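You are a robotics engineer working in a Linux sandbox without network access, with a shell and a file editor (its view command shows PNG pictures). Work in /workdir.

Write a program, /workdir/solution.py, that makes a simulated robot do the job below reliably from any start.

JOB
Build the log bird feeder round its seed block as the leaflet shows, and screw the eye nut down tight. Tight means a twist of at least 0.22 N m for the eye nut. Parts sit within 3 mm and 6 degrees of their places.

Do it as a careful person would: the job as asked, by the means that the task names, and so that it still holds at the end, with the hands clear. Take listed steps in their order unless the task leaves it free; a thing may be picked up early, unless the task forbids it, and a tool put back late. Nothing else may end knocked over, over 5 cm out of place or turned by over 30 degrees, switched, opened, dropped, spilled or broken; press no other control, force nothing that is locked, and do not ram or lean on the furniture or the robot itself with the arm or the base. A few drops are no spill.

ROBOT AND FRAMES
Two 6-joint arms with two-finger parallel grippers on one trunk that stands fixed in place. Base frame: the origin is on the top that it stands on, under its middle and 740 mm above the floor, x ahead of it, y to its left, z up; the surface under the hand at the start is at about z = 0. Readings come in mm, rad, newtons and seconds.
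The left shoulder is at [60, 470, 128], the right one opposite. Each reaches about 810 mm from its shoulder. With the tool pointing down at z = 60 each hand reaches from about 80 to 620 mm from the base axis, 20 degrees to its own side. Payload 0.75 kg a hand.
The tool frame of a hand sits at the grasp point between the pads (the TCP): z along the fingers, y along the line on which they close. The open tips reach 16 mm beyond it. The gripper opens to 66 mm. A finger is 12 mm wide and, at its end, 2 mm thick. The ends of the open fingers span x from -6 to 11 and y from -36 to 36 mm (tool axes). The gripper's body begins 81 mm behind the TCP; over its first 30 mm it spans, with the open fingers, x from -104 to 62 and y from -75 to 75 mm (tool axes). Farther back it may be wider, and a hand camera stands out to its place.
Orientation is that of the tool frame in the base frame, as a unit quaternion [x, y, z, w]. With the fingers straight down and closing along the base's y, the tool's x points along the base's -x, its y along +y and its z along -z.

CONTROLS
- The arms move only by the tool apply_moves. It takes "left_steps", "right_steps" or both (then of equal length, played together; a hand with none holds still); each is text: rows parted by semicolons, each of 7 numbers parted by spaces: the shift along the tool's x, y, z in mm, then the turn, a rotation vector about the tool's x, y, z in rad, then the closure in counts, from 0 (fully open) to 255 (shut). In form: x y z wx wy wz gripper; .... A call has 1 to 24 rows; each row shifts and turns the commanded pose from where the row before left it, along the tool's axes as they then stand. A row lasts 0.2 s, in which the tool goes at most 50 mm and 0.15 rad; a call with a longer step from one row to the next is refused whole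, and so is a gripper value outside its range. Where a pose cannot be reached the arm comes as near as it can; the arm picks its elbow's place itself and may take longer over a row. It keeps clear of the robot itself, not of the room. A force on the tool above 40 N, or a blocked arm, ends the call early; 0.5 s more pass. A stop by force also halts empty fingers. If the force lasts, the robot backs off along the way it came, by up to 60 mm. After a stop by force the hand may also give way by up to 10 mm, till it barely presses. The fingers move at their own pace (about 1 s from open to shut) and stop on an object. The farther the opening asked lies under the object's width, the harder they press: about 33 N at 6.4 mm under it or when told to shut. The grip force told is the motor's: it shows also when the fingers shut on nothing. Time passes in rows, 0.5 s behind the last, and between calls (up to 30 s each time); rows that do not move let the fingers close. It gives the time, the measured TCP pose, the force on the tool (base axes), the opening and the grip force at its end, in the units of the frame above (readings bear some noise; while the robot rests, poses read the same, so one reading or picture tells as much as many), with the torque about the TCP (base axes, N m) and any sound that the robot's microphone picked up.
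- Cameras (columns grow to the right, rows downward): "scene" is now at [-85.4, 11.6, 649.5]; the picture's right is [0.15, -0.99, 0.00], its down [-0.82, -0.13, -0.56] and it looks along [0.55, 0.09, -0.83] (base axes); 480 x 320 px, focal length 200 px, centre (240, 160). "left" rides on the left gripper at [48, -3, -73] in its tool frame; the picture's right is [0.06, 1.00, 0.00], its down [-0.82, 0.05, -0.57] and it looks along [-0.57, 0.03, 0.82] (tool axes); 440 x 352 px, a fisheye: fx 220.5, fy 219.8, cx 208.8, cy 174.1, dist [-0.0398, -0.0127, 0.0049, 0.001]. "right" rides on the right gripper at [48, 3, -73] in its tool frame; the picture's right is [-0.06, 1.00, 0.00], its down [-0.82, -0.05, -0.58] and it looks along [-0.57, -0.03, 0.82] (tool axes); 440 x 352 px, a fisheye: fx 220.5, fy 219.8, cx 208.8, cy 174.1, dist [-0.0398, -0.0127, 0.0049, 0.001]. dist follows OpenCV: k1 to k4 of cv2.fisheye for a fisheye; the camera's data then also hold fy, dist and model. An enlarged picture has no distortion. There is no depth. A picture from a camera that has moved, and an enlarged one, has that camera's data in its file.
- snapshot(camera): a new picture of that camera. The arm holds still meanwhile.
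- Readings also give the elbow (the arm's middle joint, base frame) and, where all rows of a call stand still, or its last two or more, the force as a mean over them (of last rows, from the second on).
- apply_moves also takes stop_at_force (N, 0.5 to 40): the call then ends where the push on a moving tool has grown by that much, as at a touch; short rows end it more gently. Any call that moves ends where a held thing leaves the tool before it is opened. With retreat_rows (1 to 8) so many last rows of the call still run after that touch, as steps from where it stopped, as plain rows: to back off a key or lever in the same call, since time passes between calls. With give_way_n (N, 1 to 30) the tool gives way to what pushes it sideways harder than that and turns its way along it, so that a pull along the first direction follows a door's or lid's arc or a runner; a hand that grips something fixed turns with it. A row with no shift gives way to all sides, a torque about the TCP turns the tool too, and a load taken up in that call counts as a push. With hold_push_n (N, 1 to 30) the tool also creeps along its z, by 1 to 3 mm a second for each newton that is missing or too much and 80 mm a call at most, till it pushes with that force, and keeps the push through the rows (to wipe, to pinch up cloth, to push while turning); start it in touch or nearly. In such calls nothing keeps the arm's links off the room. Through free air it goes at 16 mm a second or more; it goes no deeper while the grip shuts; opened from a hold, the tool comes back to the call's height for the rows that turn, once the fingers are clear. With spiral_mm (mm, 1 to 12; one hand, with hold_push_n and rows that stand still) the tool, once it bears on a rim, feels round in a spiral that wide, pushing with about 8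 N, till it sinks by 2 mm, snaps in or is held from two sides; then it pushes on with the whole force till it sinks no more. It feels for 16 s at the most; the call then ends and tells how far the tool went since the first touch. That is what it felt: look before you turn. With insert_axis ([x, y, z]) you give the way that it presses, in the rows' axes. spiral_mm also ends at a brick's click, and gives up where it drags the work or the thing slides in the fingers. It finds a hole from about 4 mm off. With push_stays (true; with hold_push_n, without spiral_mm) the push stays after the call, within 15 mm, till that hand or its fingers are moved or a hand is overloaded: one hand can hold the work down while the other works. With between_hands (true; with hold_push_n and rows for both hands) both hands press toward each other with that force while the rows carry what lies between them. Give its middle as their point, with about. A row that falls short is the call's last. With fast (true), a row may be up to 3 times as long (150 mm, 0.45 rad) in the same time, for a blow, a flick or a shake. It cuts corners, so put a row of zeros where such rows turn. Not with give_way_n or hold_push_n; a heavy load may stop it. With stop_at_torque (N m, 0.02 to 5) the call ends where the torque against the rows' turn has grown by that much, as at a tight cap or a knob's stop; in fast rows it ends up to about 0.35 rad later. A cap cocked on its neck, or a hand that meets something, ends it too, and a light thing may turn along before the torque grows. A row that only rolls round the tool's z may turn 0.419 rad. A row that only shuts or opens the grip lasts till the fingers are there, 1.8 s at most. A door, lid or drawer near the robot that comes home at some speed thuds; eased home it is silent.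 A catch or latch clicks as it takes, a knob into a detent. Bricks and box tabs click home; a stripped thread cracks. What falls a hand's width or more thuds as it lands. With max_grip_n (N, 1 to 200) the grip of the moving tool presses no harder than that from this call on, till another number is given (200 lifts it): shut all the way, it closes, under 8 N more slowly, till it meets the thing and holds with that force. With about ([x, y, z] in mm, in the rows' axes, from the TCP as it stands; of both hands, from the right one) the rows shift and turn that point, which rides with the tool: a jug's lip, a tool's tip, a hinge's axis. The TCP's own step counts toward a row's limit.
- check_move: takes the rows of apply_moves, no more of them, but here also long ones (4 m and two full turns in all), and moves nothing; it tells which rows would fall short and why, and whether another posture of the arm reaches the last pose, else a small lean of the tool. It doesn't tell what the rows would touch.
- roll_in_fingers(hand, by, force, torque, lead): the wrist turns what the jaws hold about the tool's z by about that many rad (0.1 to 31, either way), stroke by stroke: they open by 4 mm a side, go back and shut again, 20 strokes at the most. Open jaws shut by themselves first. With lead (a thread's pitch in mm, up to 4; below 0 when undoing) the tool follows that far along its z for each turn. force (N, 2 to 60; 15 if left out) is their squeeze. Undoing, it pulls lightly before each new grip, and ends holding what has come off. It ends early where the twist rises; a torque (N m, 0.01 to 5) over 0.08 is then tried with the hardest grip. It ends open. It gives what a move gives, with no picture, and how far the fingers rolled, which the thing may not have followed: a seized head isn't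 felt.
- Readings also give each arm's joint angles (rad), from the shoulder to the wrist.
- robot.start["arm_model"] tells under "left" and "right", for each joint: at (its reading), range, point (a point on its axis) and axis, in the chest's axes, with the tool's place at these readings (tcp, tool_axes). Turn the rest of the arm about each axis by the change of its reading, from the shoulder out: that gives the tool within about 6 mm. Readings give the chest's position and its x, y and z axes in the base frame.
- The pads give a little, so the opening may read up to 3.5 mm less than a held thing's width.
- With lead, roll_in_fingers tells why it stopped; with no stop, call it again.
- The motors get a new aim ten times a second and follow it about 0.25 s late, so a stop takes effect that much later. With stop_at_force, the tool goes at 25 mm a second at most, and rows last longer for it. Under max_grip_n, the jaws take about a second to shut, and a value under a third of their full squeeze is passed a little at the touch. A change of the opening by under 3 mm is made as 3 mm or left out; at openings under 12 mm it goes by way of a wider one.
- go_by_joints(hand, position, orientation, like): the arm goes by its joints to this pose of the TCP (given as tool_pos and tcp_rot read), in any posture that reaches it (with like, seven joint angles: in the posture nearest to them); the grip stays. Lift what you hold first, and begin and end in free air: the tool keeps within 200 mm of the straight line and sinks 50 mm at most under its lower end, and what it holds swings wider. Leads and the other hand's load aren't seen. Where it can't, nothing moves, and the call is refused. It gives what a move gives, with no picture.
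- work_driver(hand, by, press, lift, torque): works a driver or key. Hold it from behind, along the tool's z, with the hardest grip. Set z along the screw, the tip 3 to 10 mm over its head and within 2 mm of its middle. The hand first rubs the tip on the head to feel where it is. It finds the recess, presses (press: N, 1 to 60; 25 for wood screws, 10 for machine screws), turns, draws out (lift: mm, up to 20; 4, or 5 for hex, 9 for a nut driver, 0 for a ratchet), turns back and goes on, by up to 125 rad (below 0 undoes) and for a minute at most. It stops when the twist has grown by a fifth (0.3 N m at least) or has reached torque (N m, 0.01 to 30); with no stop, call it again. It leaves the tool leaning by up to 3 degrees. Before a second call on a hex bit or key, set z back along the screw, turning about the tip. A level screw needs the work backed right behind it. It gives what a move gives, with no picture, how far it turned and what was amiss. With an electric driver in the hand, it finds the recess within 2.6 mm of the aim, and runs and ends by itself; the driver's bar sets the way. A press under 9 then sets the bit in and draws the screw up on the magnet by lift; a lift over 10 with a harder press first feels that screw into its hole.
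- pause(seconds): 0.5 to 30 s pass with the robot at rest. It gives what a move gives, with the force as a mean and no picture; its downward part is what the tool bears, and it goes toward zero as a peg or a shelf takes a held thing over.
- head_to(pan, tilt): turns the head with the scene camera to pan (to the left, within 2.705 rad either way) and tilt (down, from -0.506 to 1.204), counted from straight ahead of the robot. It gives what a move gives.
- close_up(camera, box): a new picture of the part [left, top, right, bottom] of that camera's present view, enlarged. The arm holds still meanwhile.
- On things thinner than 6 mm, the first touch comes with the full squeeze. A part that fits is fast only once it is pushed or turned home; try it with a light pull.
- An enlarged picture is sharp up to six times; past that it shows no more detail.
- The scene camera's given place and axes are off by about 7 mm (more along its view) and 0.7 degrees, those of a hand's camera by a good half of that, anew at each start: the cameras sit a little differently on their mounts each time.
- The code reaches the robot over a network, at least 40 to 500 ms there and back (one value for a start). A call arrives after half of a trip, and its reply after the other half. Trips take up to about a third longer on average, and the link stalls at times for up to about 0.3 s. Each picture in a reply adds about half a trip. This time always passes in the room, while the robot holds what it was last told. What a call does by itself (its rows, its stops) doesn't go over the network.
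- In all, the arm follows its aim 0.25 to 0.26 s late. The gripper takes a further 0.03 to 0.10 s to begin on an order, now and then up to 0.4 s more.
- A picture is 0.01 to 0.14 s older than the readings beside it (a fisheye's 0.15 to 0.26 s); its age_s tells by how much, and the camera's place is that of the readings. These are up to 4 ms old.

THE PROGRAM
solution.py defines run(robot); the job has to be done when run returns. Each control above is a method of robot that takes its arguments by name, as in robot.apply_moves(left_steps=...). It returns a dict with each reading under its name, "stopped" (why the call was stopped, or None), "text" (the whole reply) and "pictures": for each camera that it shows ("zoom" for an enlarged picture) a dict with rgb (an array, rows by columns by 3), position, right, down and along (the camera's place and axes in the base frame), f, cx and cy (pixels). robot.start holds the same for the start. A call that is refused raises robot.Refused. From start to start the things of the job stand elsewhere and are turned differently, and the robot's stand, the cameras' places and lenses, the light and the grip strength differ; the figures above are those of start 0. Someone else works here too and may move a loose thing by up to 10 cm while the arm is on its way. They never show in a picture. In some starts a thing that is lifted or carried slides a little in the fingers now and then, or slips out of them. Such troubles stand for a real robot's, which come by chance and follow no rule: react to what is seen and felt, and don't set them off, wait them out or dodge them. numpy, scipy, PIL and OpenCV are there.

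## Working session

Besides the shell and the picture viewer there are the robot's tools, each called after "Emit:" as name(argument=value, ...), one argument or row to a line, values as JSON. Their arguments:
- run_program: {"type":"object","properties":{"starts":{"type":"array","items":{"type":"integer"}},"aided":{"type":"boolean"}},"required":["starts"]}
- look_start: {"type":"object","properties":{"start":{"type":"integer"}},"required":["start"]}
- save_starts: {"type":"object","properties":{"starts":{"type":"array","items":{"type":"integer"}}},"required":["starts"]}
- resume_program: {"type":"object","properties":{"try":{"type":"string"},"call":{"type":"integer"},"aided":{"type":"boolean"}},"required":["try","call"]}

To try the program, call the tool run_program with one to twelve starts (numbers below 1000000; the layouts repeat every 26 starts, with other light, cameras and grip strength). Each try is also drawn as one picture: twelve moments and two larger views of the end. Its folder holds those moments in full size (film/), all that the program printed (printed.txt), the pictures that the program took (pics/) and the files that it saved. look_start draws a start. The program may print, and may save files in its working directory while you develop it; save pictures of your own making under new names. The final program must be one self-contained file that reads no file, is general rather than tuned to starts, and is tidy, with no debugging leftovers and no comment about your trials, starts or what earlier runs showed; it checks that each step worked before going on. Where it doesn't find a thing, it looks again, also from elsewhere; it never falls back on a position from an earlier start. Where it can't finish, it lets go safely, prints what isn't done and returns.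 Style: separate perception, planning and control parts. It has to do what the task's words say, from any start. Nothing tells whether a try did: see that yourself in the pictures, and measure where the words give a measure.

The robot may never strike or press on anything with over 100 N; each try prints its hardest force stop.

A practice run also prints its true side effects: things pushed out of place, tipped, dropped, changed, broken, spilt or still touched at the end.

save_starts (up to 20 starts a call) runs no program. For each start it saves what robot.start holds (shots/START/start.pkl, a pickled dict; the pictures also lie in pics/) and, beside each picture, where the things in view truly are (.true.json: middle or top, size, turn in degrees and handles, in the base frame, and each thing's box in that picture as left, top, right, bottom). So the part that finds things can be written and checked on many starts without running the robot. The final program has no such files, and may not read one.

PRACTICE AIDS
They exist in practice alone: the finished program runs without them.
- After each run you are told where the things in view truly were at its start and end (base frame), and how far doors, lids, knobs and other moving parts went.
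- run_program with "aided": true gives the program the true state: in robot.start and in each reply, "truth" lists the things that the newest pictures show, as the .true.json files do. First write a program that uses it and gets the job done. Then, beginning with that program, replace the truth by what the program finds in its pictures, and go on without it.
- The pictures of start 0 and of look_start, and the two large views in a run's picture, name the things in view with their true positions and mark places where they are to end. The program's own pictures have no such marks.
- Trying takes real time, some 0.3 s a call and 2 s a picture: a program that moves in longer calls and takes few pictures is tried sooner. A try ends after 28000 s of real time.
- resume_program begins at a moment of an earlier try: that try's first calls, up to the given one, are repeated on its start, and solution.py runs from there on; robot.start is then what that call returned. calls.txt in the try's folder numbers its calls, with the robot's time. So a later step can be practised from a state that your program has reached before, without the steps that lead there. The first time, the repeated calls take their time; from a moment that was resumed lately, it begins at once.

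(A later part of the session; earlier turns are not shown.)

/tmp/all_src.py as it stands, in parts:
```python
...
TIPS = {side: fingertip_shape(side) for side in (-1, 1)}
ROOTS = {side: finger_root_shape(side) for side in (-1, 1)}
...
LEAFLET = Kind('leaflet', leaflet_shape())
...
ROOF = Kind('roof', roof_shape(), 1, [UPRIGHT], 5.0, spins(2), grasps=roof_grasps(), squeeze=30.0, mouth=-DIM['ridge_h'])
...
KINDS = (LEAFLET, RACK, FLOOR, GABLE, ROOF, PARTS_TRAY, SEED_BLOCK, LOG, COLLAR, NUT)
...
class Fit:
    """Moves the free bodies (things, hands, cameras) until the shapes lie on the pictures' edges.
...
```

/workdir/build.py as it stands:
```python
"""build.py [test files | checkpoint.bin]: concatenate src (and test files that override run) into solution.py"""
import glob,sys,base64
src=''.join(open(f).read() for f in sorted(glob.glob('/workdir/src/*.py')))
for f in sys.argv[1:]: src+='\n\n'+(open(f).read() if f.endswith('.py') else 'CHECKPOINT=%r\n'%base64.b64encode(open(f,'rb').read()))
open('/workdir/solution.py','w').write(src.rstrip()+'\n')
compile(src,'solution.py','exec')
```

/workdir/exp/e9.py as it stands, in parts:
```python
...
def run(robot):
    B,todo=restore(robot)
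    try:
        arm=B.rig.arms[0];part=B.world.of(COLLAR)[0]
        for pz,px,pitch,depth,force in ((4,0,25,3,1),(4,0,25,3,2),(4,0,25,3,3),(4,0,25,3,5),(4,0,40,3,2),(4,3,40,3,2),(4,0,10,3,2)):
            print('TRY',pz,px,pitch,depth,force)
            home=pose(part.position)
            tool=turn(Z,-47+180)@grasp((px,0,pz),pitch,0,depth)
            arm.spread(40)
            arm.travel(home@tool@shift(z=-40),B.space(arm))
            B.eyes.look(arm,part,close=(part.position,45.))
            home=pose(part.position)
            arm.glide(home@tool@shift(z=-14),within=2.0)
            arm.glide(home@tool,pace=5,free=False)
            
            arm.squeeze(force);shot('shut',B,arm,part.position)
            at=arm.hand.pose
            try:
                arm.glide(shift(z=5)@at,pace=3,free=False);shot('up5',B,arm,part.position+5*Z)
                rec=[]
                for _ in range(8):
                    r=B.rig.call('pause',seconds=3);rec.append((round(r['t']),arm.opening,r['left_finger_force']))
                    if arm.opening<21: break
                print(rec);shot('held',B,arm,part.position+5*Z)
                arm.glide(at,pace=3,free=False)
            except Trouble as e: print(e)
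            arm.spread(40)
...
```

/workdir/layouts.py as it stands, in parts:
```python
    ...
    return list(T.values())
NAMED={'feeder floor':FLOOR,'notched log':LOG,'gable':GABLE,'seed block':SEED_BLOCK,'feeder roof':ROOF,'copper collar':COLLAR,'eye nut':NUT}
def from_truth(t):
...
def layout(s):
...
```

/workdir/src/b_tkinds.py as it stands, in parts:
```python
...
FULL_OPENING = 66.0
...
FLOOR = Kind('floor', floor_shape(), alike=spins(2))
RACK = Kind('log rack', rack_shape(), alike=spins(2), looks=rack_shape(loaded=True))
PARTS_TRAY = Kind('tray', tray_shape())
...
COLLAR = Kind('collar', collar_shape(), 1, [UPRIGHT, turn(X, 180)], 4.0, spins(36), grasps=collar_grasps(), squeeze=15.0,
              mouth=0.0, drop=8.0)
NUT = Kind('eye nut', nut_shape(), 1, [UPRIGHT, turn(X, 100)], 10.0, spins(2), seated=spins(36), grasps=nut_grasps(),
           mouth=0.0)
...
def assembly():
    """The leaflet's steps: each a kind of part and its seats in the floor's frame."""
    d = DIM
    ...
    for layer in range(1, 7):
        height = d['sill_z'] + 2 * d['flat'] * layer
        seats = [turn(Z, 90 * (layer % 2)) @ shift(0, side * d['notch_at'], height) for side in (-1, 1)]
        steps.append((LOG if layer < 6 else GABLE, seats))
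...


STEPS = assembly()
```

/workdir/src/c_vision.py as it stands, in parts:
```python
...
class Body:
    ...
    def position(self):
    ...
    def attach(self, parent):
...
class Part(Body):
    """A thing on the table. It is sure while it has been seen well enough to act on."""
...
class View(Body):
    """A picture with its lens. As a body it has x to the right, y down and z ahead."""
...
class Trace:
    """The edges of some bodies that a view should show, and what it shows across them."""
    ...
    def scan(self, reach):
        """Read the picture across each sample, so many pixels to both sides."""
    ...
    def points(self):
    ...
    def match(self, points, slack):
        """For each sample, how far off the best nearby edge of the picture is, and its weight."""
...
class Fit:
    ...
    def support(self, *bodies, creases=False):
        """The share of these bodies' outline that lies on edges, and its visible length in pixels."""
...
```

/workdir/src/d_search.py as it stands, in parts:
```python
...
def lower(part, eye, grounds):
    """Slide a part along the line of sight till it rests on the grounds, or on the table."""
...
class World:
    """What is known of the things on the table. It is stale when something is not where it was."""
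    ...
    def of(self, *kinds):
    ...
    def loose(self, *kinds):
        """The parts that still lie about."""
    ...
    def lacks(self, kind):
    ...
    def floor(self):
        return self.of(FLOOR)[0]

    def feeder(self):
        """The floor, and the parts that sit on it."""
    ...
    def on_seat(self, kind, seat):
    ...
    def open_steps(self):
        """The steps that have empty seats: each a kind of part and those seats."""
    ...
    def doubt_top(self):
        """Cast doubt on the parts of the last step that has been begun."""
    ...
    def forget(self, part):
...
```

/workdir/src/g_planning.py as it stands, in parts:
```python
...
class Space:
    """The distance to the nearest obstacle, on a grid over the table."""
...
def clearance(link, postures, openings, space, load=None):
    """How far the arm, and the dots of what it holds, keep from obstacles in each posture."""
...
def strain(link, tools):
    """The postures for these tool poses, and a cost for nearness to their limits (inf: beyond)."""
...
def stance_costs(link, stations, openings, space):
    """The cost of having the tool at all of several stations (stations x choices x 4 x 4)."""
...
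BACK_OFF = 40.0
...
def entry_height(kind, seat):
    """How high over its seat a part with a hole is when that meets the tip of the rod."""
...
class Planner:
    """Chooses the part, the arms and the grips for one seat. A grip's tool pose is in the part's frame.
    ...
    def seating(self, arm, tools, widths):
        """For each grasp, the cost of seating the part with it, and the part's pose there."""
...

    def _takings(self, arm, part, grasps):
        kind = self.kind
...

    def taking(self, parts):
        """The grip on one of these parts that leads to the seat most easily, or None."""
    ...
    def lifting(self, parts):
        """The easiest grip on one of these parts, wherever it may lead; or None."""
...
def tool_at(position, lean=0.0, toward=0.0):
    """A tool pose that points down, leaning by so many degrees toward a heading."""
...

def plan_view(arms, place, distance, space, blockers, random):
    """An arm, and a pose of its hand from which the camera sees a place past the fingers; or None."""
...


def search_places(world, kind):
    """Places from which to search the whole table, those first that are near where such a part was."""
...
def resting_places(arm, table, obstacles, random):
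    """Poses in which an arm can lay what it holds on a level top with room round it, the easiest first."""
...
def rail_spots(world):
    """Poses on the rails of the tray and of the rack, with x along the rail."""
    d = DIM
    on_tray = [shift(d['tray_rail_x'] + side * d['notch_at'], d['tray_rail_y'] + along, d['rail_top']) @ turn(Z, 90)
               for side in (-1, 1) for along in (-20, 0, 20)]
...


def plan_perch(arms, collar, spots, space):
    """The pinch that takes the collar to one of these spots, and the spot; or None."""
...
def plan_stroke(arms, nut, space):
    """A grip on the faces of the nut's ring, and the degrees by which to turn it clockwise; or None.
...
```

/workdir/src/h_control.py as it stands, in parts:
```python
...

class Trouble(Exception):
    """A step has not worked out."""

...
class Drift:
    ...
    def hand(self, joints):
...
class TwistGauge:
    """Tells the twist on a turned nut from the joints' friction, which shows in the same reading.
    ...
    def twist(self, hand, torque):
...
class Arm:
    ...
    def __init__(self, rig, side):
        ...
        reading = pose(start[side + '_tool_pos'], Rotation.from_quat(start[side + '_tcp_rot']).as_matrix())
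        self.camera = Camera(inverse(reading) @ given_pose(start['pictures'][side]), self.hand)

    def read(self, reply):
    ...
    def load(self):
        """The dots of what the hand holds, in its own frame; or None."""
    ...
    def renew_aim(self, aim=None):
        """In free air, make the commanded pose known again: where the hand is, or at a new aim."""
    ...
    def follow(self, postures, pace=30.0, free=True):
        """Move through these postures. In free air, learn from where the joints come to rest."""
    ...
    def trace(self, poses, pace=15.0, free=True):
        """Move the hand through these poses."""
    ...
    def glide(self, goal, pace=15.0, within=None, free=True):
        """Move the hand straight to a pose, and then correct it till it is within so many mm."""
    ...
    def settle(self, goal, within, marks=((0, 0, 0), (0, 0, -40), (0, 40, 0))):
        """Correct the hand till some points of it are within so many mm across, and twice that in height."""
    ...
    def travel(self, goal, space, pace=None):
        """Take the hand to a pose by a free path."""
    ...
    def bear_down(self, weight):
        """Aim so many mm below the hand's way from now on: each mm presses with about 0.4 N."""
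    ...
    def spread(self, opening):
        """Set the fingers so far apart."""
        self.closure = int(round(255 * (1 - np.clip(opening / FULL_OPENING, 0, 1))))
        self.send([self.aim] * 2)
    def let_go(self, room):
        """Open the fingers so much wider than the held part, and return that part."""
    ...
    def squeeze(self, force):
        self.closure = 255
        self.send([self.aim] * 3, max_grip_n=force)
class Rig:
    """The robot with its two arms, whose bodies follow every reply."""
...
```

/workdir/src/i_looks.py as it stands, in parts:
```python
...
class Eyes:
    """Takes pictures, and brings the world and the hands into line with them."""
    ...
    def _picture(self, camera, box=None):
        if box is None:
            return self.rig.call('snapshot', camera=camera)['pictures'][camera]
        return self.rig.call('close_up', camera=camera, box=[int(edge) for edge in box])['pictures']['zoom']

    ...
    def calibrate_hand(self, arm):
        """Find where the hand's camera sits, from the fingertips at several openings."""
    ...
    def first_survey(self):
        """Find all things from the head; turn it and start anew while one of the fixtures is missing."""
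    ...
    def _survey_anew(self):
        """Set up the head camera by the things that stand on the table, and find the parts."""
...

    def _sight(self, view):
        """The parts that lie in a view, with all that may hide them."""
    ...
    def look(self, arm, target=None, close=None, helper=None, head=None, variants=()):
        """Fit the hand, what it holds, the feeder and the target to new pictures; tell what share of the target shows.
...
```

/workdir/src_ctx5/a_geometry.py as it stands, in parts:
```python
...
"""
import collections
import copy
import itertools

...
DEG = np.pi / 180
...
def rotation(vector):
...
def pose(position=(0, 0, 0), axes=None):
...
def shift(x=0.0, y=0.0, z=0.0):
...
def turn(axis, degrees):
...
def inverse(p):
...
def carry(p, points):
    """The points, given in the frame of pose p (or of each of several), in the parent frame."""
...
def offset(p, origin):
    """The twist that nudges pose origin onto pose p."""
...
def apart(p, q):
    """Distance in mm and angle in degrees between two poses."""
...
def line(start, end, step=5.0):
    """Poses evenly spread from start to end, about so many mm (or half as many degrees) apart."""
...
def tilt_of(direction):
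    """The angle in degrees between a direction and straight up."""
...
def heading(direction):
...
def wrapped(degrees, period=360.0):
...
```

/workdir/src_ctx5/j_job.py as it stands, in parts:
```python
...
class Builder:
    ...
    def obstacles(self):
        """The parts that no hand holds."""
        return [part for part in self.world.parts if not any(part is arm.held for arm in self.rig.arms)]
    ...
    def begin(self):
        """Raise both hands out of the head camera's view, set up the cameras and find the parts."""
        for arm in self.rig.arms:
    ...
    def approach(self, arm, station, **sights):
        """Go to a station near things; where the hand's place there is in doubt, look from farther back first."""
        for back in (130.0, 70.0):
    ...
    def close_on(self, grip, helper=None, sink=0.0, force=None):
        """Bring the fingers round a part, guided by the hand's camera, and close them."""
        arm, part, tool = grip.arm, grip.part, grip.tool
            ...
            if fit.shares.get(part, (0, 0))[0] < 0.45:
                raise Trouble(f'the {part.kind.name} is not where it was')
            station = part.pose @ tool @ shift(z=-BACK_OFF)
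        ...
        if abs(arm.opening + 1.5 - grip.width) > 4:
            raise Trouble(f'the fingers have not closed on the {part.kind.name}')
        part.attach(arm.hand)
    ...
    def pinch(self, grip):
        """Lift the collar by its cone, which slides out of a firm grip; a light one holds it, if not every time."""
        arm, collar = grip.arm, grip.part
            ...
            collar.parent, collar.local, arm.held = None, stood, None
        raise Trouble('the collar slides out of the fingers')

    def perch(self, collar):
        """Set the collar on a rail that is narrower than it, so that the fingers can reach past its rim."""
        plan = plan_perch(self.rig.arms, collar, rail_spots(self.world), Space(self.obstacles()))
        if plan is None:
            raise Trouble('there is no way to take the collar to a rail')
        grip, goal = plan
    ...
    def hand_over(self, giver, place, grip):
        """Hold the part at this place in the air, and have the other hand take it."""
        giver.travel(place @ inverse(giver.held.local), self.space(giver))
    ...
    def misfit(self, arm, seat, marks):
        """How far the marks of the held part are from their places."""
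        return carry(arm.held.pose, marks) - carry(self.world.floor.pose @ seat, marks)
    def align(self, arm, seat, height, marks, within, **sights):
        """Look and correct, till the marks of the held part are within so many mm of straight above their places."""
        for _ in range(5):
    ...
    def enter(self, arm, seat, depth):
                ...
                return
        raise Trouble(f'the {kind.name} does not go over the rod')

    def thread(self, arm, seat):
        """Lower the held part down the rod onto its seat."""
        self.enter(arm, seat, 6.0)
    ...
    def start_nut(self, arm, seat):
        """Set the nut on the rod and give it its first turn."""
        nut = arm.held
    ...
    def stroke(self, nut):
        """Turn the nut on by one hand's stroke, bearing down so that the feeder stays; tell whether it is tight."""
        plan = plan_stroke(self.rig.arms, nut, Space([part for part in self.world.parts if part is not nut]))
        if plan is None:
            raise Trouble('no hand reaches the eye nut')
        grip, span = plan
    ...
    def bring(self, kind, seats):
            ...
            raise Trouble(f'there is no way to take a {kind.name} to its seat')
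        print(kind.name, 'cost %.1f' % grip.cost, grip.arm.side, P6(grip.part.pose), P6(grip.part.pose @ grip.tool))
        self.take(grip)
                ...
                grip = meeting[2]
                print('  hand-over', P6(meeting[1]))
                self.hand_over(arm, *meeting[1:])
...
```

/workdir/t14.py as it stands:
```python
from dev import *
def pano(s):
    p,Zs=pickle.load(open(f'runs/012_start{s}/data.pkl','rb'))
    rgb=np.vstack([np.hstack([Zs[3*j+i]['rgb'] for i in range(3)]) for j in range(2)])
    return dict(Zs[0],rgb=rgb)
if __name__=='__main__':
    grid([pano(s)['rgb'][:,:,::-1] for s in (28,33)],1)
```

```bash
cd /workdir && printf '\n\n' >> src/h_control.py && printf '\n\n' >> src/g_planning.py && git -C /workdir status >/dev/null 2>&1; rm src/j_job.py; cat > src/j_hands.py <<'E'
# ======================================================================================
# Control: handling the parts
# ======================================================================================

HARDEST = 200.0
TIGHT = 0.3


class Hands:
    """What the hands do with the parts, each step guided and checked by looks or by feel."""

    def __init__(self, rig, world, eyes):
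        self.rig, self.world, self.eyes = rig, world, eyes
        self.gauges = {arm: TwistGauge() for arm in rig.arms}
        self.random = np.random.default_rng(0)

    def obstacles(self):
        """The parts that no hand holds."""
        return [part for part in self.world.parts if not any(part is arm.held for arm in self.rig.arms)]

    def space(self, arm):
        other = self.rig.other(arm)
        return Space(self.obstacles() + other.bodies + [other.held] * bool(other.held))

    @staticmethod
    def rest_pose(arm):
        return tool_at((300, np.sign(arm.link.shoulder[1]) * 480, 290))

    def park(self, arm):
        if apart(arm.hand.pose, self.rest_pose(arm))[0] > 40:
            arm.travel(self.rest_pose(arm), self.space(arm))

    def back_off(self, arm):
        arm.glide(arm.hand.pose @ shift(z=-BACK_OFF))

    def withdraw(self, arm):
        """Draw a hand straight out from among things: upward if it holds a part, else backward."""
        space = self.space(arm)
        for _ in range(10 if arm.held else 2):
            goal = shift(z=25) @ arm.hand.pose if arm.held else arm.hand.pose @ shift(z=-20)
            posture, cost = strain(arm.link, goal)
            now, then = clearance(arm.link, np.array([arm.joints, posture]), arm.opening, space, arm.load())
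            if now > (6 if arm.held else 15) or then < min(now - 3, 0) or not np.isfinite(cost):
                return
            arm.glide(goal, pace=8.0, free=False)

    def view(self, place, distance, part=None):
        """Bring an empty hand's camera so near to a place, where perhaps a part lies; return the arm."""
        blockers = [body for body in self.obstacles() if body is not part]
        plan = plan_view(self.rig.arms, place, distance, Space(self.obstacles()), blockers, self.random)
        if plan is None:
            return None
        arm, goal = plan
        self.park(self.rig.other(arm))
        arm.travel(goal, self.space(arm))
        arm.spread(FULL_OPENING)
        return arm

    def approach(self, arm, station, **sights):
        """Go to a station near things; where the hand's place there is in doubt, look from farther back first."""
        for back in (130.0, 70.0):
            doubt = arm.drift.doubt(arm.drift.posture(station))
            if np.sqrt(np.trace(doubt[:3, :3])) > back / 14:
                stops = [station @ shift(z=-back), shift(z=back / 2) @ station @ shift(z=-back / 2), shift(z=back) @ station]
                costs = stance_costs(arm.link, np.array([stops]), arm.opening, self.space(arm))
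                if np.isfinite(costs.min()):
                    arm.travel(stops[np.argmin(costs)], self.space(arm))
                    self.eyes.look(arm, **sights)
        arm.travel(station, self.space(arm))

    def close_on(self, grip, helper=None, sink=0.0, force=None):
        """Bring the fingers round a part, guided by the hand's camera, and close them."""
        arm, part, tool = grip.arm, grip.part, grip.tool
        part.sure = False
        arm.spread(grip.width + (10 if helper else 12))
        self.approach(arm, part.pose @ tool @ shift(z=-BACK_OFF), helper=helper)
        for _ in range(3):
            close = (part.middle, 45.0) if part.kind in (COLLAR, NUT) else None
            if self.eyes.look(arm, part, close=close, helper=helper) < 0.45:
                raise Trouble(f'the {part.kind.name} is not where it was')
            station = part.pose @ tool @ shift(z=-BACK_OFF)
            distance, angle = apart(station, arm.hand.pose)
            if distance < 7 and angle < 5:
                break
            arm.travel(station, self.space(arm))
        arm.glide(part.pose @ tool @ shift(z=-14), within=2.0)
        arm.glide(part.pose @ tool, within=1.3)
        if sink:
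            arm.glide(shift(z=-sink) @ part.pose @ tool, pace=4.0, free=False)
        arm.squeeze(force or part.kind.squeeze)
        if abs(arm.opening + 1.5 - grip.width) > 4:
            arm.spread(grip.width + 12)
            raise Trouble(f'the fingers have not closed on the {part.kind.name}')
        part.attach(arm.hand)
        arm.held, arm.width, part.sure = part, grip.width, True

    def take(self, grip):
        arm = grip.arm
        self.park(self.rig.other(arm))
        self.close_on(grip, sink=3.0 * (grip.part.kind is COLLAR and grip.part.pose[2, 2] > 0))
        arm.glide(shift(z=25) @ arm.hand.pose)
        self.withdraw(arm)

    def leave(self, arm, parent, local, room):
        """Let go of the held part, which then has this pose, opening by so much; and back off."""
        part = arm.held
        part.parent, part.local = parent, local
        arm.let_go(room)
        self.back_off(arm)
        return part

    def put_down(self, arm, place):
        """Lay the held part on a level top, in this pose."""
        place_in_air = shift(z=arm.held.kind.drop) @ place
        self.approach(arm, shift(z=25) @ place_in_air @ inverse(arm.held.local))
        with contextlib.suppress(Trouble):
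            self.eyes.look(arm)
        arm.glide(shift(z=-3) @ place_in_air @ inverse(arm.held.local), pace=5.0, free=False)
        arm.held.sure = False
        self.leave(arm, None, place, 10)

    def pinch(self, grip):
        """Lift the collar by its cone, which slides out of a firm grip; a light one holds it, if not every time."""
        arm, collar = grip.arm, grip.part
        for _ in range(8):
            self.close_on(grip, sink=4.0, force=4.0)
            stood = collar.pose
            with contextlib.suppress(Slip):
                arm.glide(shift(z=13) @ arm.hand.pose, pace=3.0, free=False)
                if arm.opening > 24:
                    return
                arm.glide(stood @ inverse(collar.local), pace=3.0, free=False)
            collar.parent, collar.local, arm.held = None, stood, None
        arm.spread(grip.width + 12)
        raise Trouble('the collar slides out of the fingers')

    def perch(self, collar):
        """Set the collar on a rail that is narrower than it, so that the fingers can reach past its rim."""
        plan = plan_perch(self.rig.arms, collar, rail_spots(self.world), Space(self.obstacles()))
        if plan is None:
            raise Trouble('there is no way to take the collar to a rail')
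        grip, goal = plan
        arm = grip.arm
        self.park(self.rig.other(arm))
        self.pinch(grip)
        arm.travel(shift(z=10) @ goal, self.space(arm), pace=12.0)
        rail = min(self.world.of(PARTS_TRAY, RACK), key=lambda part: apart(part.pose, goal)[0])
        goal = inverse(rail.pose) @ goal
        self.eyes.look(arm, rail)
        arm.glide(rail.pose @ goal, pace=4.0, within=1.5)
        arm.glide(shift(z=-4) @ rail.pose @ goal, pace=3.0, free=False)
        self.leave(arm, None, pose((*collar.position[:2], DIM['rail_top'])), 12)

    def hand_over(self, giver, place, grip):
        """Hold the part at this place in the air, and have the other hand take it."""
        self.park(grip.arm)
        giver.travel(place @ inverse(giver.held.local), self.space(giver))
        self.eyes.look(giver)
        self.close_on(grip._replace(part=giver.held), giver)
        giver.let_go(10)
        self.back_off(giver)
        self.park(giver)

    def lose(self, arm):
        """Note that the held part has slipped: perhaps onto its seat, else to somewhere else."""
        part, arm.held, floor = arm.held, None, self.world.floor
        part.attach(floor)
        for kind, seats in self.world.open_steps()[:1]:
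            for seat in seats if kind is part.kind else ():
                if np.linalg.norm((part.local - seat)[:2, 3]) < 10:
                    part.local = seat
        part.sure = False
        if not any(self.world.on_seat(kind, seat) == [part] for kind, seats in STEPS for seat in seats):
            self.world.forget(part)

    def hover(self, arm, seat, height):
        return shift(z=height) @ self.world.floor.pose @ seat @ inverse(arm.held.local)

    def misfit(self, arm, seat, marks):
        """How far the marks of the held part are from their places."""
        return carry(arm.held.pose, marks) - carry(self.world.floor.pose @ seat, marks)

    def align(self, arm, seat, height, marks, within, **sights):
        """Look and correct, till the marks of the held part are within so many mm of straight above their places."""
        for _ in range(5):
            self.eyes.look(arm, **sights)
            error = self.misfit(arm, seat, marks)
            if np.linalg.norm(error[:, :2], axis=1).max() < within and np.abs(error[:, 2] - height).max() < 2.0:
                return
            arm.settle(self.hover(arm, seat, height), 0.7 * within, carry(arm.held.local, marks))

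    def release(self, arm, seat):
        """Leave the held part on its seat, and see whether it sits right."""
        arm.held.sure = False
        self.eyes.judge(arm, self.leave(arm, self.world.floor, seat, 7))

    def lay(self, arm, seat):
        """Lay the held log or gable into the notches, and press it home before letting go."""
        marks = [(-DIM['notch_at'], 0, 0), (DIM['notch_at'], 0, 0)]
        self.approach(arm, self.hover(arm, seat, 25))
        self.eyes.look(arm)
        for _ in range(3):
            arm.glide(self.hover(arm, seat, 8))
            self.align(arm, seat, 8, marks, 1.2)
            arm.glide(self.hover(arm, seat, 0), pace=3.0, free=False)
            arm.bear_down(10.0)
            arm.bear_down(0.0)
            if self.misfit(arm, seat, marks)[:, 2].mean() < 1.2:
                break
        self.release(arm, seat)

    def enter(self, arm, seat, depth):
        """Set the held part's hole on the tip of the rod, and lower it by about so much; if need be, feel round for it."""
        kind = arm.held.kind
        top, mouth = entry_height(kind, seat), [kind.mouth * Z]
        rod = carry(self.world.floor.pose, DIM['rod_top'] * Z)
        self.approach(arm, self.hover(arm, seat, top + 15))
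        self.eyes.look(arm, head=(rod - 90 * Z, 150))
        sights = dict(head=(rod - 20 * Z, 110), close=(rod, 40.0) if kind in (COLLAR, NUT) else None)
        for attempt in range(6):
            arm.glide(self.hover(arm, seat, top + 3))
            self.align(arm, seat, top + 3, mouth, 0.7, **sights)
            pressed = self.hover(arm, seat, top - depth - 3)
            arm.glide(pressed, pace=3.0, free=False)
            if attempt % 2:
                spiral = [shift(*(2.2 * np.sin(turns * np.pi / 3) * rotation(2 * np.pi * turns * Z)[0])) @ pressed
                          for turns in np.linspace(0, 3, 37)[1:]]
                arm.trace(spiral, pace=2.0, free=False)
            self.eyes.look(arm, **sights)
            error = self.misfit(arm, seat, mouth)[0]
            if error[2] < top - depth / 2 and np.linalg.norm(error[:2]) < 2.2:
                return
        raise Trouble(f'the {kind.name} does not go over the rod')

    def thread(self, arm, seat):
        """Lower the held part down the rod onto its seat."""
        self.enter(arm, seat, 6.0)
        top, drop = entry_height(arm.held.kind, seat), arm.held.kind.drop
        for height in np.linspace(top, 12, int(top / 50) + 1)[1:]:
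            arm.glide(self.hover(arm, seat, height), pace=10.0, free=False)
            self.eyes.look(arm)
        arm.glide(self.hover(arm, seat, drop), pace=4.0, free=False)
        self.release(arm, seat)

    def start_nut(self, arm, seat):
        """Set the nut on the rod and give it its first turn."""
        self.enter(arm, seat, 2.0)
        arm.trace([self.hover(arm, seat @ turn(Z, -angle), -5) for angle in range(0, 76, 3)], free=False)
        self.leave_nut(arm, DIM['rod_top'] - 2)

    def leave_nut(self, arm, height):
        floor = self.world.floor
        angle = heading((inverse(floor.pose) @ arm.held.pose)[:3, 0])
        self.leave(arm, floor, shift(z=height) @ turn(Z, angle), 15)

    def stroke(self, nut):
        """Turn the nut on by one hand's stroke, bearing down so that the feeder stays; tell whether it is tight."""
        plan = plan_stroke(self.rig.arms, nut, Space([part for part in self.world.parts if part is not nut]))
        if plan is None:
            raise Trouble('no hand reaches the eye nut')
        grip, span = plan
        arm, gauge = grip.arm, self.gauges[grip.arm]
        self.park(self.rig.other(arm))
        self.close_on(grip, force=HARDEST)
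        start, axis, height = arm.hand.pose, pose(nut.position), (inverse(self.world.floor.pose) @ nut.pose)[2, 3]
        angle, twists = 0.0, [0.0, 0.0]
        try:
            while angle < span and min(twists[-2:]) < TIGHT:
                loaded = twists[-1] > TIGHT / 2
                step = (span - angle) / np.ceil((span - angle) / (12 if loaded else 26))
                arm.bear_down(30.0 if loaded else 20.0)
                arc = [axis @ turn(Z, -angle - part) @ inverse(axis) @ start for part in np.linspace(0, step, 8)[1:]]
                arm.trace(arc, pace=30.0, free=False)
                angle = round(angle + step, 3)
                twists.append(gauge.twist(arm.hand.pose, arm.torque))
            arm.bear_down(0.0)
        finally:
            self.leave_nut(arm, height - angle / 360)
        return min(twists[-2:]) >= TIGHT


E
cat > src/k_job.py <<'E'
# ======================================================================================
# The job
# ======================================================================================

class Job:
    """Works through the leaflet's steps by what is known of the world, and recovers from troubles."""

    TRIES, STROKES = 12, 70

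    def __init__(self, robot):
        self.rig, self.world = Rig(robot), World()
        self.eyes = Eyes(self.rig, self.world)
        self.hands = Hands(self.rig, self.world, self.eyes)
        self.tries, self.relaid = collections.Counter(), collections.Counter()
        self.upset, self.tight_strokes = False, 0

    def stage(self):
        """How many seats are still empty."""
        return sum(len(seats) for _, seats in self.world.open_steps())

    def holder(self):
        return next((arm for arm in self.rig.arms if arm.held), None)

    def done(self):
        """The nut is tight down on the collar; if it stands higher, it has to feel tight twice."""
        if self.stage() or not self.tight_strokes:
            return False
        return self.tight_strokes > 1 or self.world.of(NUT)[0].local[2, 3] < NUT_DOWN + 3

    def work(self):
        while not self.done() and self.tries[self.stage()] < (self.TRIES if self.stage() else self.STROKES):
            self.tries[self.stage()] += 1
            self.attempt(self.advance)

    def attempt(self, action, *arguments):
        """Do something; a trouble is told and noted, for the next round to deal with."""
        try:
            action(*arguments)
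        except (Trouble, ValueError) as trouble:
            print(f'Trouble: {trouble}')
            self.upset = True
            if isinstance(trouble, Slip) and trouble.arm.held:
                self.hands.lose(trouble.arm)

    def advance(self):
        """Put the next part in its place, or give the nut a stroke."""
        world = self.world
        if world.floor is None:
            self.begin()
        if self.upset:
            self.recover()
        if world.stale:
            self.survey()
        while not self.holder() and not all(part.sure for part in world.feeder()):
            self.check(next(part for part in world.feeder() if not part.sure))
        if not self.stage():
            self.tight_strokes = self.tight_strokes + 1 if self.hands.stroke(world.of(NUT)[0]) else 0
            return
        kind, seats = world.open_steps()[0]
        if self.holder() and (self.holder().held.kind is not kind or self.tries[self.stage()] % 3 == 0):
            self.set_aside(self.holder())
        seat = max(seats, key=lambda seat: self.planner(kind, seat).hardness) if len(seats) > 1 else seats[0]
        self.deliver(self.holder() or self.fetch(kind, seat), seat)

    def begin(self):
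        """Raise both hands out of the head camera's view, set up the cameras and find the parts."""
        for arm in self.rig.arms:
            if not arm.aim_known:
                arm.follow((arm.joints - 0.22 * np.eye(6)[1])[None], free=False)
                arm.renew_aim(self.hands.rest_pose(arm))
            self.eyes.calibrate_hand(arm)
        self.eyes.first_survey()
        for arm in self.rig.arms:
            side = np.sign(arm.link.shoulder[1])
            arm.travel(tool_at((400, side * 300, 230), -10, -side * 30), self.hands.space(arm))
            self.eyes.look(arm)

    def recover(self):
        """Get the hands clear. What they may have disturbed has to be looked at again."""
        world = self.world
        if not self.holder() and any(np.linalg.norm((arm.hand.position - world.floor.position)[:2]) < 150 for arm in self.rig.arms):
            world.doubt_top()
        self.upset, world.stale = False, True
        for arm in sorted(self.rig.arms, key=lambda arm: bool(arm.held)):
            self.hands.withdraw(arm)

    def survey(self):
        for arm in sorted(self.rig.arms, key=lambda arm: bool(arm.held)):
            self.hands.park(arm)
        self.eyes.survey()

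    def check(self, part):
        """Look at a part of the feeder from a few sides. If it lies askew it is laid again; if it has gone it is sought."""
        findings = []
        while len(findings) < 3 and not part.sure:
            arm = self.hands.view(part.middle, near(part.kind), part)
            findings.append(self.eyes.judge(arm, part) if arm else (0.4, part.local))
        share, found = max(findings, key=lambda finding: finding[0])
        if share < 0.4 and not part.sure:
            self.world.forget(part)
            self.world.doubt_top()
        elif not part.sure and part.kind is not NUT and self.relaid[self.stage()] < 2:
            self.relaid[self.stage()] += 1
            part.parent, part.local = None, self.world.floor.pose @ found
        part.sure = True

    def locate(self, kind):
        """Look about till a loose part of this kind is known, and all such have been seen well."""
        world, places = self.world, None
        for _ in range(30):
            doubtful = [part for part in world.loose(kind) if not part.sure]
            if doubtful:
                self.explore(kind, doubtful[0].middle, near(kind), doubtful[0])
            elif world.loose(kind):
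                return
            elif places is None:
                self.survey()
                places = search_places(world, kind)
            elif places:
                self.explore(kind, places.pop(0), 210.0)
        raise Trouble(f'no {kind.name} is to be found')

    def explore(self, kind, place, distance, part=None):
        arm = self.hands.view(place, distance, part)
        if arm:
            self.eyes.explore(arm, kind, place)
        elif part:
            self.world.forget(part)

    def planner(self, kind, seat):
        retry = max(self.tries[self.stage()] - 1, 0)
        return Planner(self.rig.arms, self.hands.obstacles(), kind, self.world.floor.pose @ seat, retry)

    def fetch(self, kind, seat):
        """Take up a part for this seat, first one that lies on the feeder; return the arm."""
        world = self.world
        self.locate(kind)
        parts = [part for part in world.loose(kind) if np.linalg.norm((part.middle - world.floor.position)[:2]) < 80]
        parts = parts or world.loose(kind)
        if kind is COLLAR and parts[0].pose[2, 2] > 0.9 and parts[0].position[2] < DIM['rail_top'] - 3:
            self.hands.perch(parts[0])
        planner = self.planner(kind, seat)
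        grip = planner.taking(parts) or planner.lifting(parts)
        if grip is None:
            parts[0].sure = False
            raise Trouble(f'no hand can take the {kind.name}')
        self.hands.take(grip)
        return grip.arm

    def deliver(self, arm, seat):
        """Seat the held part, handing it over first where that helps; if it cannot be seated as it is held, lay it down."""
        kind = arm.held.kind
        planner = self.planner(kind, seat)
        cost, place = planner.held_seating(arm)
        if cost > planner.HAND_OVER + planner.hardness:
            meeting = planner.meeting(arm, inverse(arm.held.local)[None], np.array([arm.width]), np.zeros(1))
            if meeting and meeting[2].cost < cost:
                self.hands.hand_over(arm, *meeting[1:])
                arm = meeting[2].arm
                cost, place = planner.held_seating(arm)
        if not np.isfinite(cost):
            self.set_aside(arm, planner)
            return
        self.hands.park(self.rig.other(arm))
        put = self.hands.start_nut if kind is NUT else self.hands.lay if kind.mouth is None else self.hands.thread
        put(arm, seat @ inverse(planner.seat) @ place)

    def set_aside(self, arm, planner=None):
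        """Lay the held part down; given a planner, if possible so that there is a way from there to its seat."""
        kind = arm.held.kind
        places = resting_places(arm, self.world.table, self.hands.obstacles(), self.hands.random)
        if not len(places):
            raise Trouble(f'there is no place to lay the {kind.name} down')
        self.hands.park(self.rig.other(arm))
        useful = (place for place in places if planner and planner.taking([Part(kind, place)]))
        self.hands.put_down(arm, next(useful, places[0]))

    def finish(self):
        """Lay down what is still held, take the hands clear and tell how things stand."""
        for arm in self.rig.arms if self.world.floor else ():
            self.attempt(self.hands.withdraw, arm)
            for _ in range(3):
                if arm.held:
                    self.attempt(self.set_aside, arm)
            self.attempt(self.hands.park, arm)
        lacking = [f'{len(seats)} x {kind.name}' for kind, seats in self.world.open_steps()]
        if lacking:
            print('Not done. Still to be put in place: ' + ', '.join(lacking) + '; then the eye nut has to be tightened.')
        else:
            print('The feeder is built and the eye nut is tight.' if self.done() else 'Not done: the eye nut is not tight.')


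def run(robot):
    job = Job(robot)
    try:
        job.work()
    finally:
        job.finish()
E
python3 - <<'E'
def sub(path,old,new,count=1):
    s=open(path).read()
    assert s.count(old)>=1,(path,old)
    open(path,'w').write(s.replace(old,new,count))
sub('/workdir/src/a_geometry.py','import collections\n','import collections\nimport contextlib\n')
sub('/workdir/src/d_search.py','        return self.of(FLOOR)[0]','        return next(iter(self.of(FLOOR)), None)')
sub('/workdir/src/b_tkinds.py','STEPS = assembly()\n',"STEPS = assembly()\nNUT_DOWN = STEPS[-2][1][0][2, 3] + DIM['collar_h']\n")
p='/workdir/src/g_planning.py'
sub(p,'''    def _takings(self''','''    def held_seating(self, arm):
        """The cost of seating what an arm holds, and the part's pose there."""
        costs, places = self.seating(arm, inverse(arm.held.local)[None], [arm.width])
        return costs[0], places[0]

    def _takings(self''')
sub(p,'''def plan_view(''','''def near(kind):
    """The distance from which a hand's camera sees such a part well."""
    return 110.0 + 0.4 * kind.size


def plan_view(''')
sub('/workdir/src/i_looks.py','''    def _sight(self, view):''','''    def judge(self, arm, part):
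        """Look at a part of the feeder, which becomes sure if it sits right; return its share and its pose on the floor."""
        seat, kind = part.local, part.kind
        variants = [turn(Z, angle) for angle in range(20, 180, 20)] if kind is NUT else ()
        share = self.look(arm, part, close=(part.middle, 45.0) if kind in (COLLAR, NUT) else None, variants=variants)
        found, error = part.local, offset(part.local, seat)
        if kind is NUT:
            part.sure = share > 0.45
        else:
            part.sure = (share > 0.45 and np.linalg.norm(error[:2]) < 2.7 and abs(error[2]) < 2.5 + kind.drop
                         and np.linalg.norm(error[3:]) < 5 * DEG)
            part.local = seat
        return share, found

    def _sight(self, view):''')
sub('/workdir/src/j_hands.py','''        part, arm.held, floor = arm.held, None, self.world.floor
        part.attach(floor)
        for kind, seats in self.world.open_steps()[:1]:
            for seat in seats if kind is part.kind else ():
                if np.linalg.norm((part.local - seat)[:2, 3]) < 10:
                    part.local = seat
        part.sure = False
        if not any(self.world.on_seat(kind, seat) == [part] for kind, seats in STEPS for seat in seats):
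            self.world.forget(part)
''','''        part, arm.held, floor = arm.held, None, self.world.floor
        kind, seats = self.world.open_steps()[0]
        below = [seat for seat in seats if np.linalg.norm((part.pose - floor.pose @ seat)[:2, 3]) < 10]
        if below and kind is part.kind:
            part.parent, part.local, part.sure = floor, below[0], False
        else:
            self.world.forget(part)
''')
E
python3 build.py && python3 -c "
import solution" && echo ok
```

```text
ok
```

```bash
cd /workdir && python3 - <<'E'
def sub(path,old,new,count=1):
    s=open(path).read()
    assert s.count(old)>=1,(path,old)
    open(path,'w').write(s.replace(old,new,count))
p='/workdir/src/j_hands.py'
sub(p,"""            arm.spread(grip.width + 12)
            raise Trouble(f'the fingers have not""","""            raise Trouble(f'the fingers have not""")
sub(p,"""        arm.spread(grip.width + 12)
        raise Trouble('the collar slides""","""        raise Trouble('the collar slides""")
sub(p,"""        space = self.space(arm)
        for _ in range(10 if arm.held else 2):""","""        space = self.space(arm)
        if not arm.held and arm.closure == SHUT:
            arm.spread(arm.opening + 12)
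        for _ in range(10 if arm.held else 2):""")
p='/workdir/src/h_control.py'
sub(p,"int(round(255 * (1 -","int(round(SHUT * (1 -")
sub(p,"self.closure = 255","self.closure = SHUT")
sub(p,"class Trouble(Exception):","SHUT = 255\n\n\nclass Trouble(Exception):")
E
cp exp/dbg.py exp/dbg_old.py
cat > exp/dbg.py <<'E'
import pickle,time,traceback,io,zlib,base64,sys,builtins
np.set_printoptions(precision=1,suppress=True,linewidth=250)
DBG=dict(n=0,calls=0,t=0,t0=time.time(),truth={},job=None,floor=None)
def log(*a):
    with open('log.txt','a') as f: builtins.print(*a,file=f)
def print(*a):
    builtins.print('c%d'%DBG['calls'],*a);log('PRINT c%d'%DBG['calls'],*a)
    if sys.exc_info()[0] and not isinstance(sys.exc_info()[1],Trouble): log(traceback.format_exc())
def P6(p): return np.r_[p[:3,3],Rotation.from_matrix(p[:3,:3]).as_euler('ZYX',degrees=True)]
def D6(a,b): return offset(a,b)*[1,1,1,57.3,57.3,57.3]
def overlay(view,bodies,blockers=(),S=2):
    im=cv2.resize(view.rgb[:,:,::-1].clip(0,255).astype(np.uint8),None,fx=S,fy=S,interpolation=cv2.INTER_CUBIC)
    tr=Trace(view,list(bodies),[*bodies,*[b for b in blockers if b not in bodies]])
    if len(tr.local):
        tr.scan(3);e,m=tr.match(tr.points(),1.2)
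        for p,a,s,mm in zip(tr.pixels,tr.across,tr.span,m):
            t=a[::-1]*(1,-1)*s*0.25
            cv2.line(im,tuple((((p-t+.5)*S-.5)*16).astype(int)),tuple((((p+t+.5)*S-.5)*16).astype(int)),(255,255,0) if mm>0.4 else (255,0,255),1,cv2.LINE_AA,4)
    return im
TNAME={'floor':'feeder floor','log':'notched log','gable':'gable','seed block':'seed block','roof':'feeder roof','collar':'copper collar','eye nut':'eye nut'}
def true_of(part):
    """my error against the truth, both relative to the floor"""
    w=DBG['job'].world;f=DBG['floor']
    if f is None or part.kind.name not in TNAME: return ''
    yaw=heading(w.floor.pose[:3,0]);ty=yaw+wrapped(f['yaw']-yaw,90)
    into=w.floor.pose@inverse(shift(*f['centre'][:2])@turn(Z,ty))
    T=[(np.linalg.norm(carry(into,t['centre'])-part.middle),k,t) for k,t in enumerate(DBG['truth']) if t['name']==TNAME[part.kind.name]]
    if not T: return 'T none'
    t=min(T)[2];my=heading(part.pose[:3,0])+(90 if part.kind is ROOF else 0)
    return 'Terr %s yaw %.0f tilt %.0f/%s'%(part.middle-carry(into,t['centre']),wrapped(my-yaw-t['yaw']+ty,180),tilt_of(part.pose[:3,2]),t.get('tilt'))
def wrap(cls,name,before=None,after=None):
    old=getattr(cls,name)
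    def new(self,*a,**k):
        if before: before(self,*a,**k)
        r=old(self,*a,**k)
        if after: after(r,self,*a,**k)
        return r
    setattr(cls,name,new)
_look=Eyes.look
def look(self,arm,target=None,**k):
    DBG['n']+=1;n=DBG['n'];_run=Fit.run;last=[]
    open('look_%03d.bin'%n,'wb').write(freeze(DBG['job'],(arm,target,k)))
    def run(f,s):
        _run(f,s)
        if not last:
            seen=list(dict.fromkeys(p for _,B,_ in f.sights for p in B));f.txt='share %.2f/%d'%f.support(*seen)
            f.txt+=''.join(' %.2f/%d'%f.support(p) for p in (target,arm.held) if p in seen)
            f.views=[(v,B,bl) for v,B,bl in f.sights if B]
        last.append(f);return f
    Fit.run=run;before=arm.drift.hand(arm.joints);held=arm.held and arm.held.local;fl=self.world.floor.pose;tp=target and target.pose;DBG['rec']=''
    try: return _look(self,arm,target,**k)
    finally:
        Fit.run=_run;f=last[0] if last else None
        for i,(v,B,bl) in enumerate(f.views if f else ()):
            cv2.imwrite(f'L{n:03d}_{i}.jpg',overlay(v,B+(arm.tips if v.parent is arm.camera else []),bl,1.5),[cv2.IMWRITE_JPEG_QUALITY,85])
        log(f"  L{n} c{DBG['calls']} {arm.side[0]}",f and f.txt,'hand',D6(arm.hand.pose,before),*(['held',D6(arm.held.local,held)] if held is not None else []),
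            *(['tgt',D6(target.pose,tp)] if target else []),'fl',D6(self.world.floor.pose,fl)[[0,1,5]],true_of(target or arm.held) if target or arm.held else '',DBG['rec'])
Eyes.look=look
_slide=best_slide
def best_slide(view,bodies,*a):
    r=_slide(view,bodies,*a);DBG['rec']=DBG.get('rec','')+' slide %.2f'%r[1]+(str(D6(r[0],bodies[0].pose)) if r[1]>0.05 else '');return r
_bestfit=best_fit
def best_fit(s,part,starts,b):
    p=part.pose;r=_bestfit(s,part,starts,b);DBG['rec']+=' BEST %s %.2f'%(D6(part.pose,p),r[0]);return r
_call=Rig.call
def call(self,c,**k):
    r=_call(self,c,**k);DBG['calls']+=1;DBG['t']=r.get('t',DBG['t']);DBG['last']=r
    if r.get('pictures') and 'truth' in r and (c=='snapshot' or not DBG['truth']): DBG['truth']=r['truth']
    for t in r.get('truth',()) if c in('snapshot','close_up') else ():
        if t['name']=='feeder floor': DBG['floor']=t
    with open('replies.pkl','ab') as f: pickle.dump((DBG['calls'],c,k,{a:b for a,b in r.items() if a!='pictures' and (a!='truth' or c in('snapshot','close_up'))}),f)
    if r['stopped'] or any(w in r['text'].lower() for w in ('sound','short','thud','click','crack')): log('  !!',DBG['calls'],c,r['stopped'],'|',' / '.join(l for l in r['text'].split('\n') if not l.startswith(('left','right','t:','chest','head p','stopped','truth')))[:300])
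    return r
Rig.call=call
wrap(Arm,'squeeze',after=lambda r,s,f:log('  grip',s.side,s.opening,DBG['last'][s.side+'_finger_force']))
def show(w):
    log(' | '.join(p.kind.name[-4:]+'?'*(not p.sure)+str(P6(p.pose).round(0).astype(int).tolist()).replace(', ',',') for p in w.parts if p.parent is None))
_pano=Eyes._panorama
def pano(self): DBG['pano']=_pano(self);return DBG['pano']
Eyes._panorama=pano
def surveyed(r,s):
    show(s.world);v=DBG['pano'];cv2.imwrite('S%04d.jpg'%DBG['calls'],overlay(v,[p for p in s.world.parts],s.blockers(v),1),[cv2.IMWRITE_JPEG_QUALITY,85])
def presurvey(s): log('survey c',DBG['calls']);open('survey_%04d.bin'%DBG['calls'],'wb').write(freeze(DBG['job'],None))
wrap(Eyes,'first_survey',after=surveyed);wrap(Eyes,'survey',presurvey,surveyed)
def preexplore(s,arm,kind,place): log('explore',kind.name,place,arm.side,P6(arm.hand.pose));open('explore_%04d.bin'%DBG['calls'],'wb').write(freeze(DBG['job'],(arm,kind,place)))
wrap(Eyes,'explore',preexplore,lambda r,s,arm,kind,place:log('  ->',[(P6(p.pose),p.sure) for p in s.world.loose(kind) if np.linalg.norm(p.middle-place)<100 or kind.count==1]))
wrap(Eyes,'judge',after=lambda r,s,arm,p:log('    judged',p.kind.name,p.sure,'%.2f'%r[0],D6(r[1],p.local),true_seat(p)))
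def true_seat(p): return 'SEAT '+true_of(p)
wrap(Hands,'take',lambda s,g:log('take',g.part.kind.name,'cost %.1f'%g.cost,g.arm.side,P6(g.part.pose),P6(g.part.pose@g.tool),'w',g.width))
wrap(Hands,'hand_over',lambda s,a,p,g:log('hand-over',P6(p),'cost %.1f'%g.cost,'w',g.width))
wrap(Hands,'put_down',lambda s,a,p:log('put down',P6(p)))
wrap(Hands,'perch',lambda s,c:log('perch',P6(c.pose)))
wrap(Hands,'withdraw',after=None)
wrap(Hands,'misfit',after=lambda r,s,*a:log('    misfit',sys._getframe(2).f_code.co_name,np.round(r,1).tolist()))
wrap(Job,'check',lambda s,p:log('check',p.kind.name))
TW=[]
wrap(TwistGauge,'twist',after=lambda r,*a:TW.append(round(float(r),2)))
def stroked(r,s,nut): log('stroke',TW,'z %.1f'%nut.local[2,3],'floor',P6(s.world.floor.pose)[[0,1,3]],[(t['centre'],t['yaw']) for t in DBG['truth'] if t['name'] in('eye nut','feeder floor')]);TW.clear()
wrap(Hands,'stroke',after=stroked)
def _names():
    d={}
    for k,v in list(globals().items()):
        if isinstance(v,(type,Kind,Shape)) and getattr(v,'__module__',__name__)==__name__: d[k]=v
        if isinstance(v,Kind): d[k+'.shape']=v.shape
    for s in (-1,1): d[f'TIPS{s}']=TIPS[s];d[f'ROOTS{s}']=ROOTS[s]
    return d
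def freeze(J,extra):
    ids={id(v):k for k,v in _names().items()};ids[id(J.rig.robot)]='robot'
    for b in [*J.world.parts,*J.rig.bodies()]:
        if b.stamp is not None: ids[id(b.stamp)]='none'
    for a in ('rgb','smooth','colour'):
        if getattr(J.eyes.wide,a,None) is not None: ids[id(getattr(J.eyes.wide,a))]='none'
    class P(pickle.Pickler):
        def persistent_id(s,o): return ids.get(id(o))
    f=io.BytesIO();P(f).dump((J,extra,{k:DBG[k] for k in ('n','calls','t','floor')}));return zlib.compress(f.getvalue(),1)
def restore(robot,blob=None):
    names=_names();names['robot']=robot;names['none']=None
    class U(pickle.Unpickler):
        def persistent_load(s,k): return names[k]
    J,extra,d=U(io.BytesIO(zlib.decompress(blob or base64.b64decode(CHECKPOINT)))).load();DBG.update(d);DBG['job']=J
    return J,extra
def checkpoint(J):
    if J.world.floor: open('cp_%d.bin'%DBG['calls'],'wb').write(freeze(J,None))
    log('CP',DBG['calls'],'stage',J.stage(),'try',J.tries[J.stage()],'t',round(DBG['t']),'real',round(time.time()-DBG['t0']))
    if DBG.get('stop') and DBG['stop'](J): raise SystemExit
wrap(Job,'advance',checkpoint)
def run(robot):
    if 'CHECKPOINT' in globals(): job=restore(robot)[0];job.tries[job.stage()]-=1
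    else: job=Job(robot)
    DBG['job']=job
    try: job.work()
    except SystemExit: pass
    except Exception: log(traceback.format_exc());builtins.print(traceback.format_exc()[-600:])
    try: job.finish()
    except Exception: log(traceback.format_exc());builtins.print(traceback.format_exc()[-600:])
    print('t',round(DBG['t']),'real',round(time.time()-DBG['t0']))
E
python3 build.py exp/dbg.py && python3 -c "import solution" && cat > t26.py <<'E'
"""first survey on the saved panoramas (regression)"""
from dev import *
from layouts import layout
import t14
class FakeRig:
    arms=[]
    def bodies(s): return []
for s in map(int,sys.argv[1:]):
    p,Zs=pickle.load(open(f'runs/012_start{s}/data.pkl','rb'))
    w=World();e=Eyes(FakeRig(),w);e._picture=lambda c,box=None:p
    e._panorama=lambda:View(t14.pano(s),e.head)
    t0=time.time();e._survey_anew();T=layout(s%26)
    fl=[b for b in T if b.kind is FLOOR][0];d=w.floor.position-fl.position
    out=[]
    for q in w.parts:
        c=[b for b in T if b.kind is q.kind]
        if q.kind in (LEAFLET,FLOOR): continue
        if not c: out.append('%s unknown %s'%(q.kind.name,q.position.round()));continue
        b=min(c,key=lambda b:np.linalg.norm(b.middle-q.middle+d));err=q.middle-b.middle-d
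        if np.linalg.norm(err[:2])>8 or abs(err[2])>3 or not q.sure: out.append('%s%s %s tilt %.0f/%.0f'%(q.kind.name,'?'*(not q.sure),err.round(),tilt_of(q.pose[:3,2]),tilt_of(b.pose[:3,2])))
    print(s,s%26,'%.0fs'%(time.time()-t0),'lacks',[k.name for k in KINDS if w.lacks(k)],' | '.join(out),flush=True)
E
(python3 t26.py 28 31 33 35 37 > /tmp/a.txt 2>&1 &  python3 t26.py 40 43 47 50 51 > /tmp/b.txt 2>&1; wait; cat /tmp/a.txt /tmp/b.txt)
```

```text
28 2 22s lacks [] gable? [ 2.  2. -4.] tilt 0/0 | seed block? [-1.  1.  1.] tilt 90/90 | collar? [-1.  2. -1.] tilt 0/0 | eye nut unknown [622. 401.  21.]
31 5 32s lacks ['tray', 'collar'] gable? [ 10.   6. -15.] tilt 2/0 | gable? [ 10.   4. -10.] tilt 81/81 | roof [ 5.  5. -7.] tilt 2/0 | seed block? [-0. -0. -0.] tilt 91/90 | eye nut? [ 11.   7. -11.] tilt 100/101
33 7 20s lacks [] gable? [ 3.  1. -4.] tilt 0/0 | seed block? [ 0. -1.  1.] tilt 90/90 | log? [-2. -1.  0.] tilt 0/0 | log [-4. -4.  3.] tilt 7/0 | collar? [ 1.  0. -1.] tilt 0/0 | eye nut unknown [547. 300.  19.]
35 9 29s lacks [] gable? [ 2.  2. -4.] tilt 0/0 | roof [ 3.  3. -4.] tilt 1/0 | seed block? [ 0.  0. -0.] tilt 0/0 | collar unknown [571. 346.  20.] | eye nut unknown [570. 266.  21.]
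37 11 20s lacks [] gable? [-0.  1. -1.] tilt 1/1 | gable? [ 3.  1. -4.] tilt 0/0 | seed block? [ 0.  1. -0.] tilt 0/0 | log? [ 0. -0. -0.] tilt 3/41 | collar? [-0.  1. -1.] tilt 0/0 | eye nut unknown [603. 394.  24.]
40 14 24s lacks [] gable? [ 3.  1. -4.] tilt 0/0 | gable? [ 3.  1. -4.] tilt 0/0 | seed block? [ 0. -1. -0.] tilt 1/0 | collar unknown [574. 448.  11.] | eye nut unknown [613. 396.  21.]
43 17 18s lacks [] gable? [ 3.  1. -4.] tilt 0/0 | seed block? [ 5.  0. -0.] tilt 90/90 | collar? [ 2. -1. -1.] tilt 0/0 | eye nut unknown [560. 432.  20.]
47 21 28s lacks ['eye nut'] gable? [ 4.  1. -4.] tilt 0/0 | gable? [ 4.  1. -4.] tilt 0/0 | roof [ 6.  3. -4.] tilt 0/0 | seed block? [ 15.   3. -11.] tilt 83/0 | collar unknown [620. 288.  11.]
50 24 22s lacks [] gable? [ 4.  2. -4.] tilt 0/0 | seed block? [ 1. -2.  1.] tilt 90/90 | log? [-2. -0.  0.] tilt 1/32 | collar? [ 2. -1. -1.] tilt 0/0 | eye nut unknown [568. 348.  20.]
51 25 20s lacks [] gable? [ 4.  1. -4.] tilt 0/0 | gable? [ 3.  3. -4.] tilt 0/0 | seed block? [ 1. -0. -0.] tilt 0/0 | log? [-2. -0.  1.] tilt 7/10 | collar? [ 1.  1. -1.] tilt 1/0 | eye nut unknown [547. 410.  22.]
```

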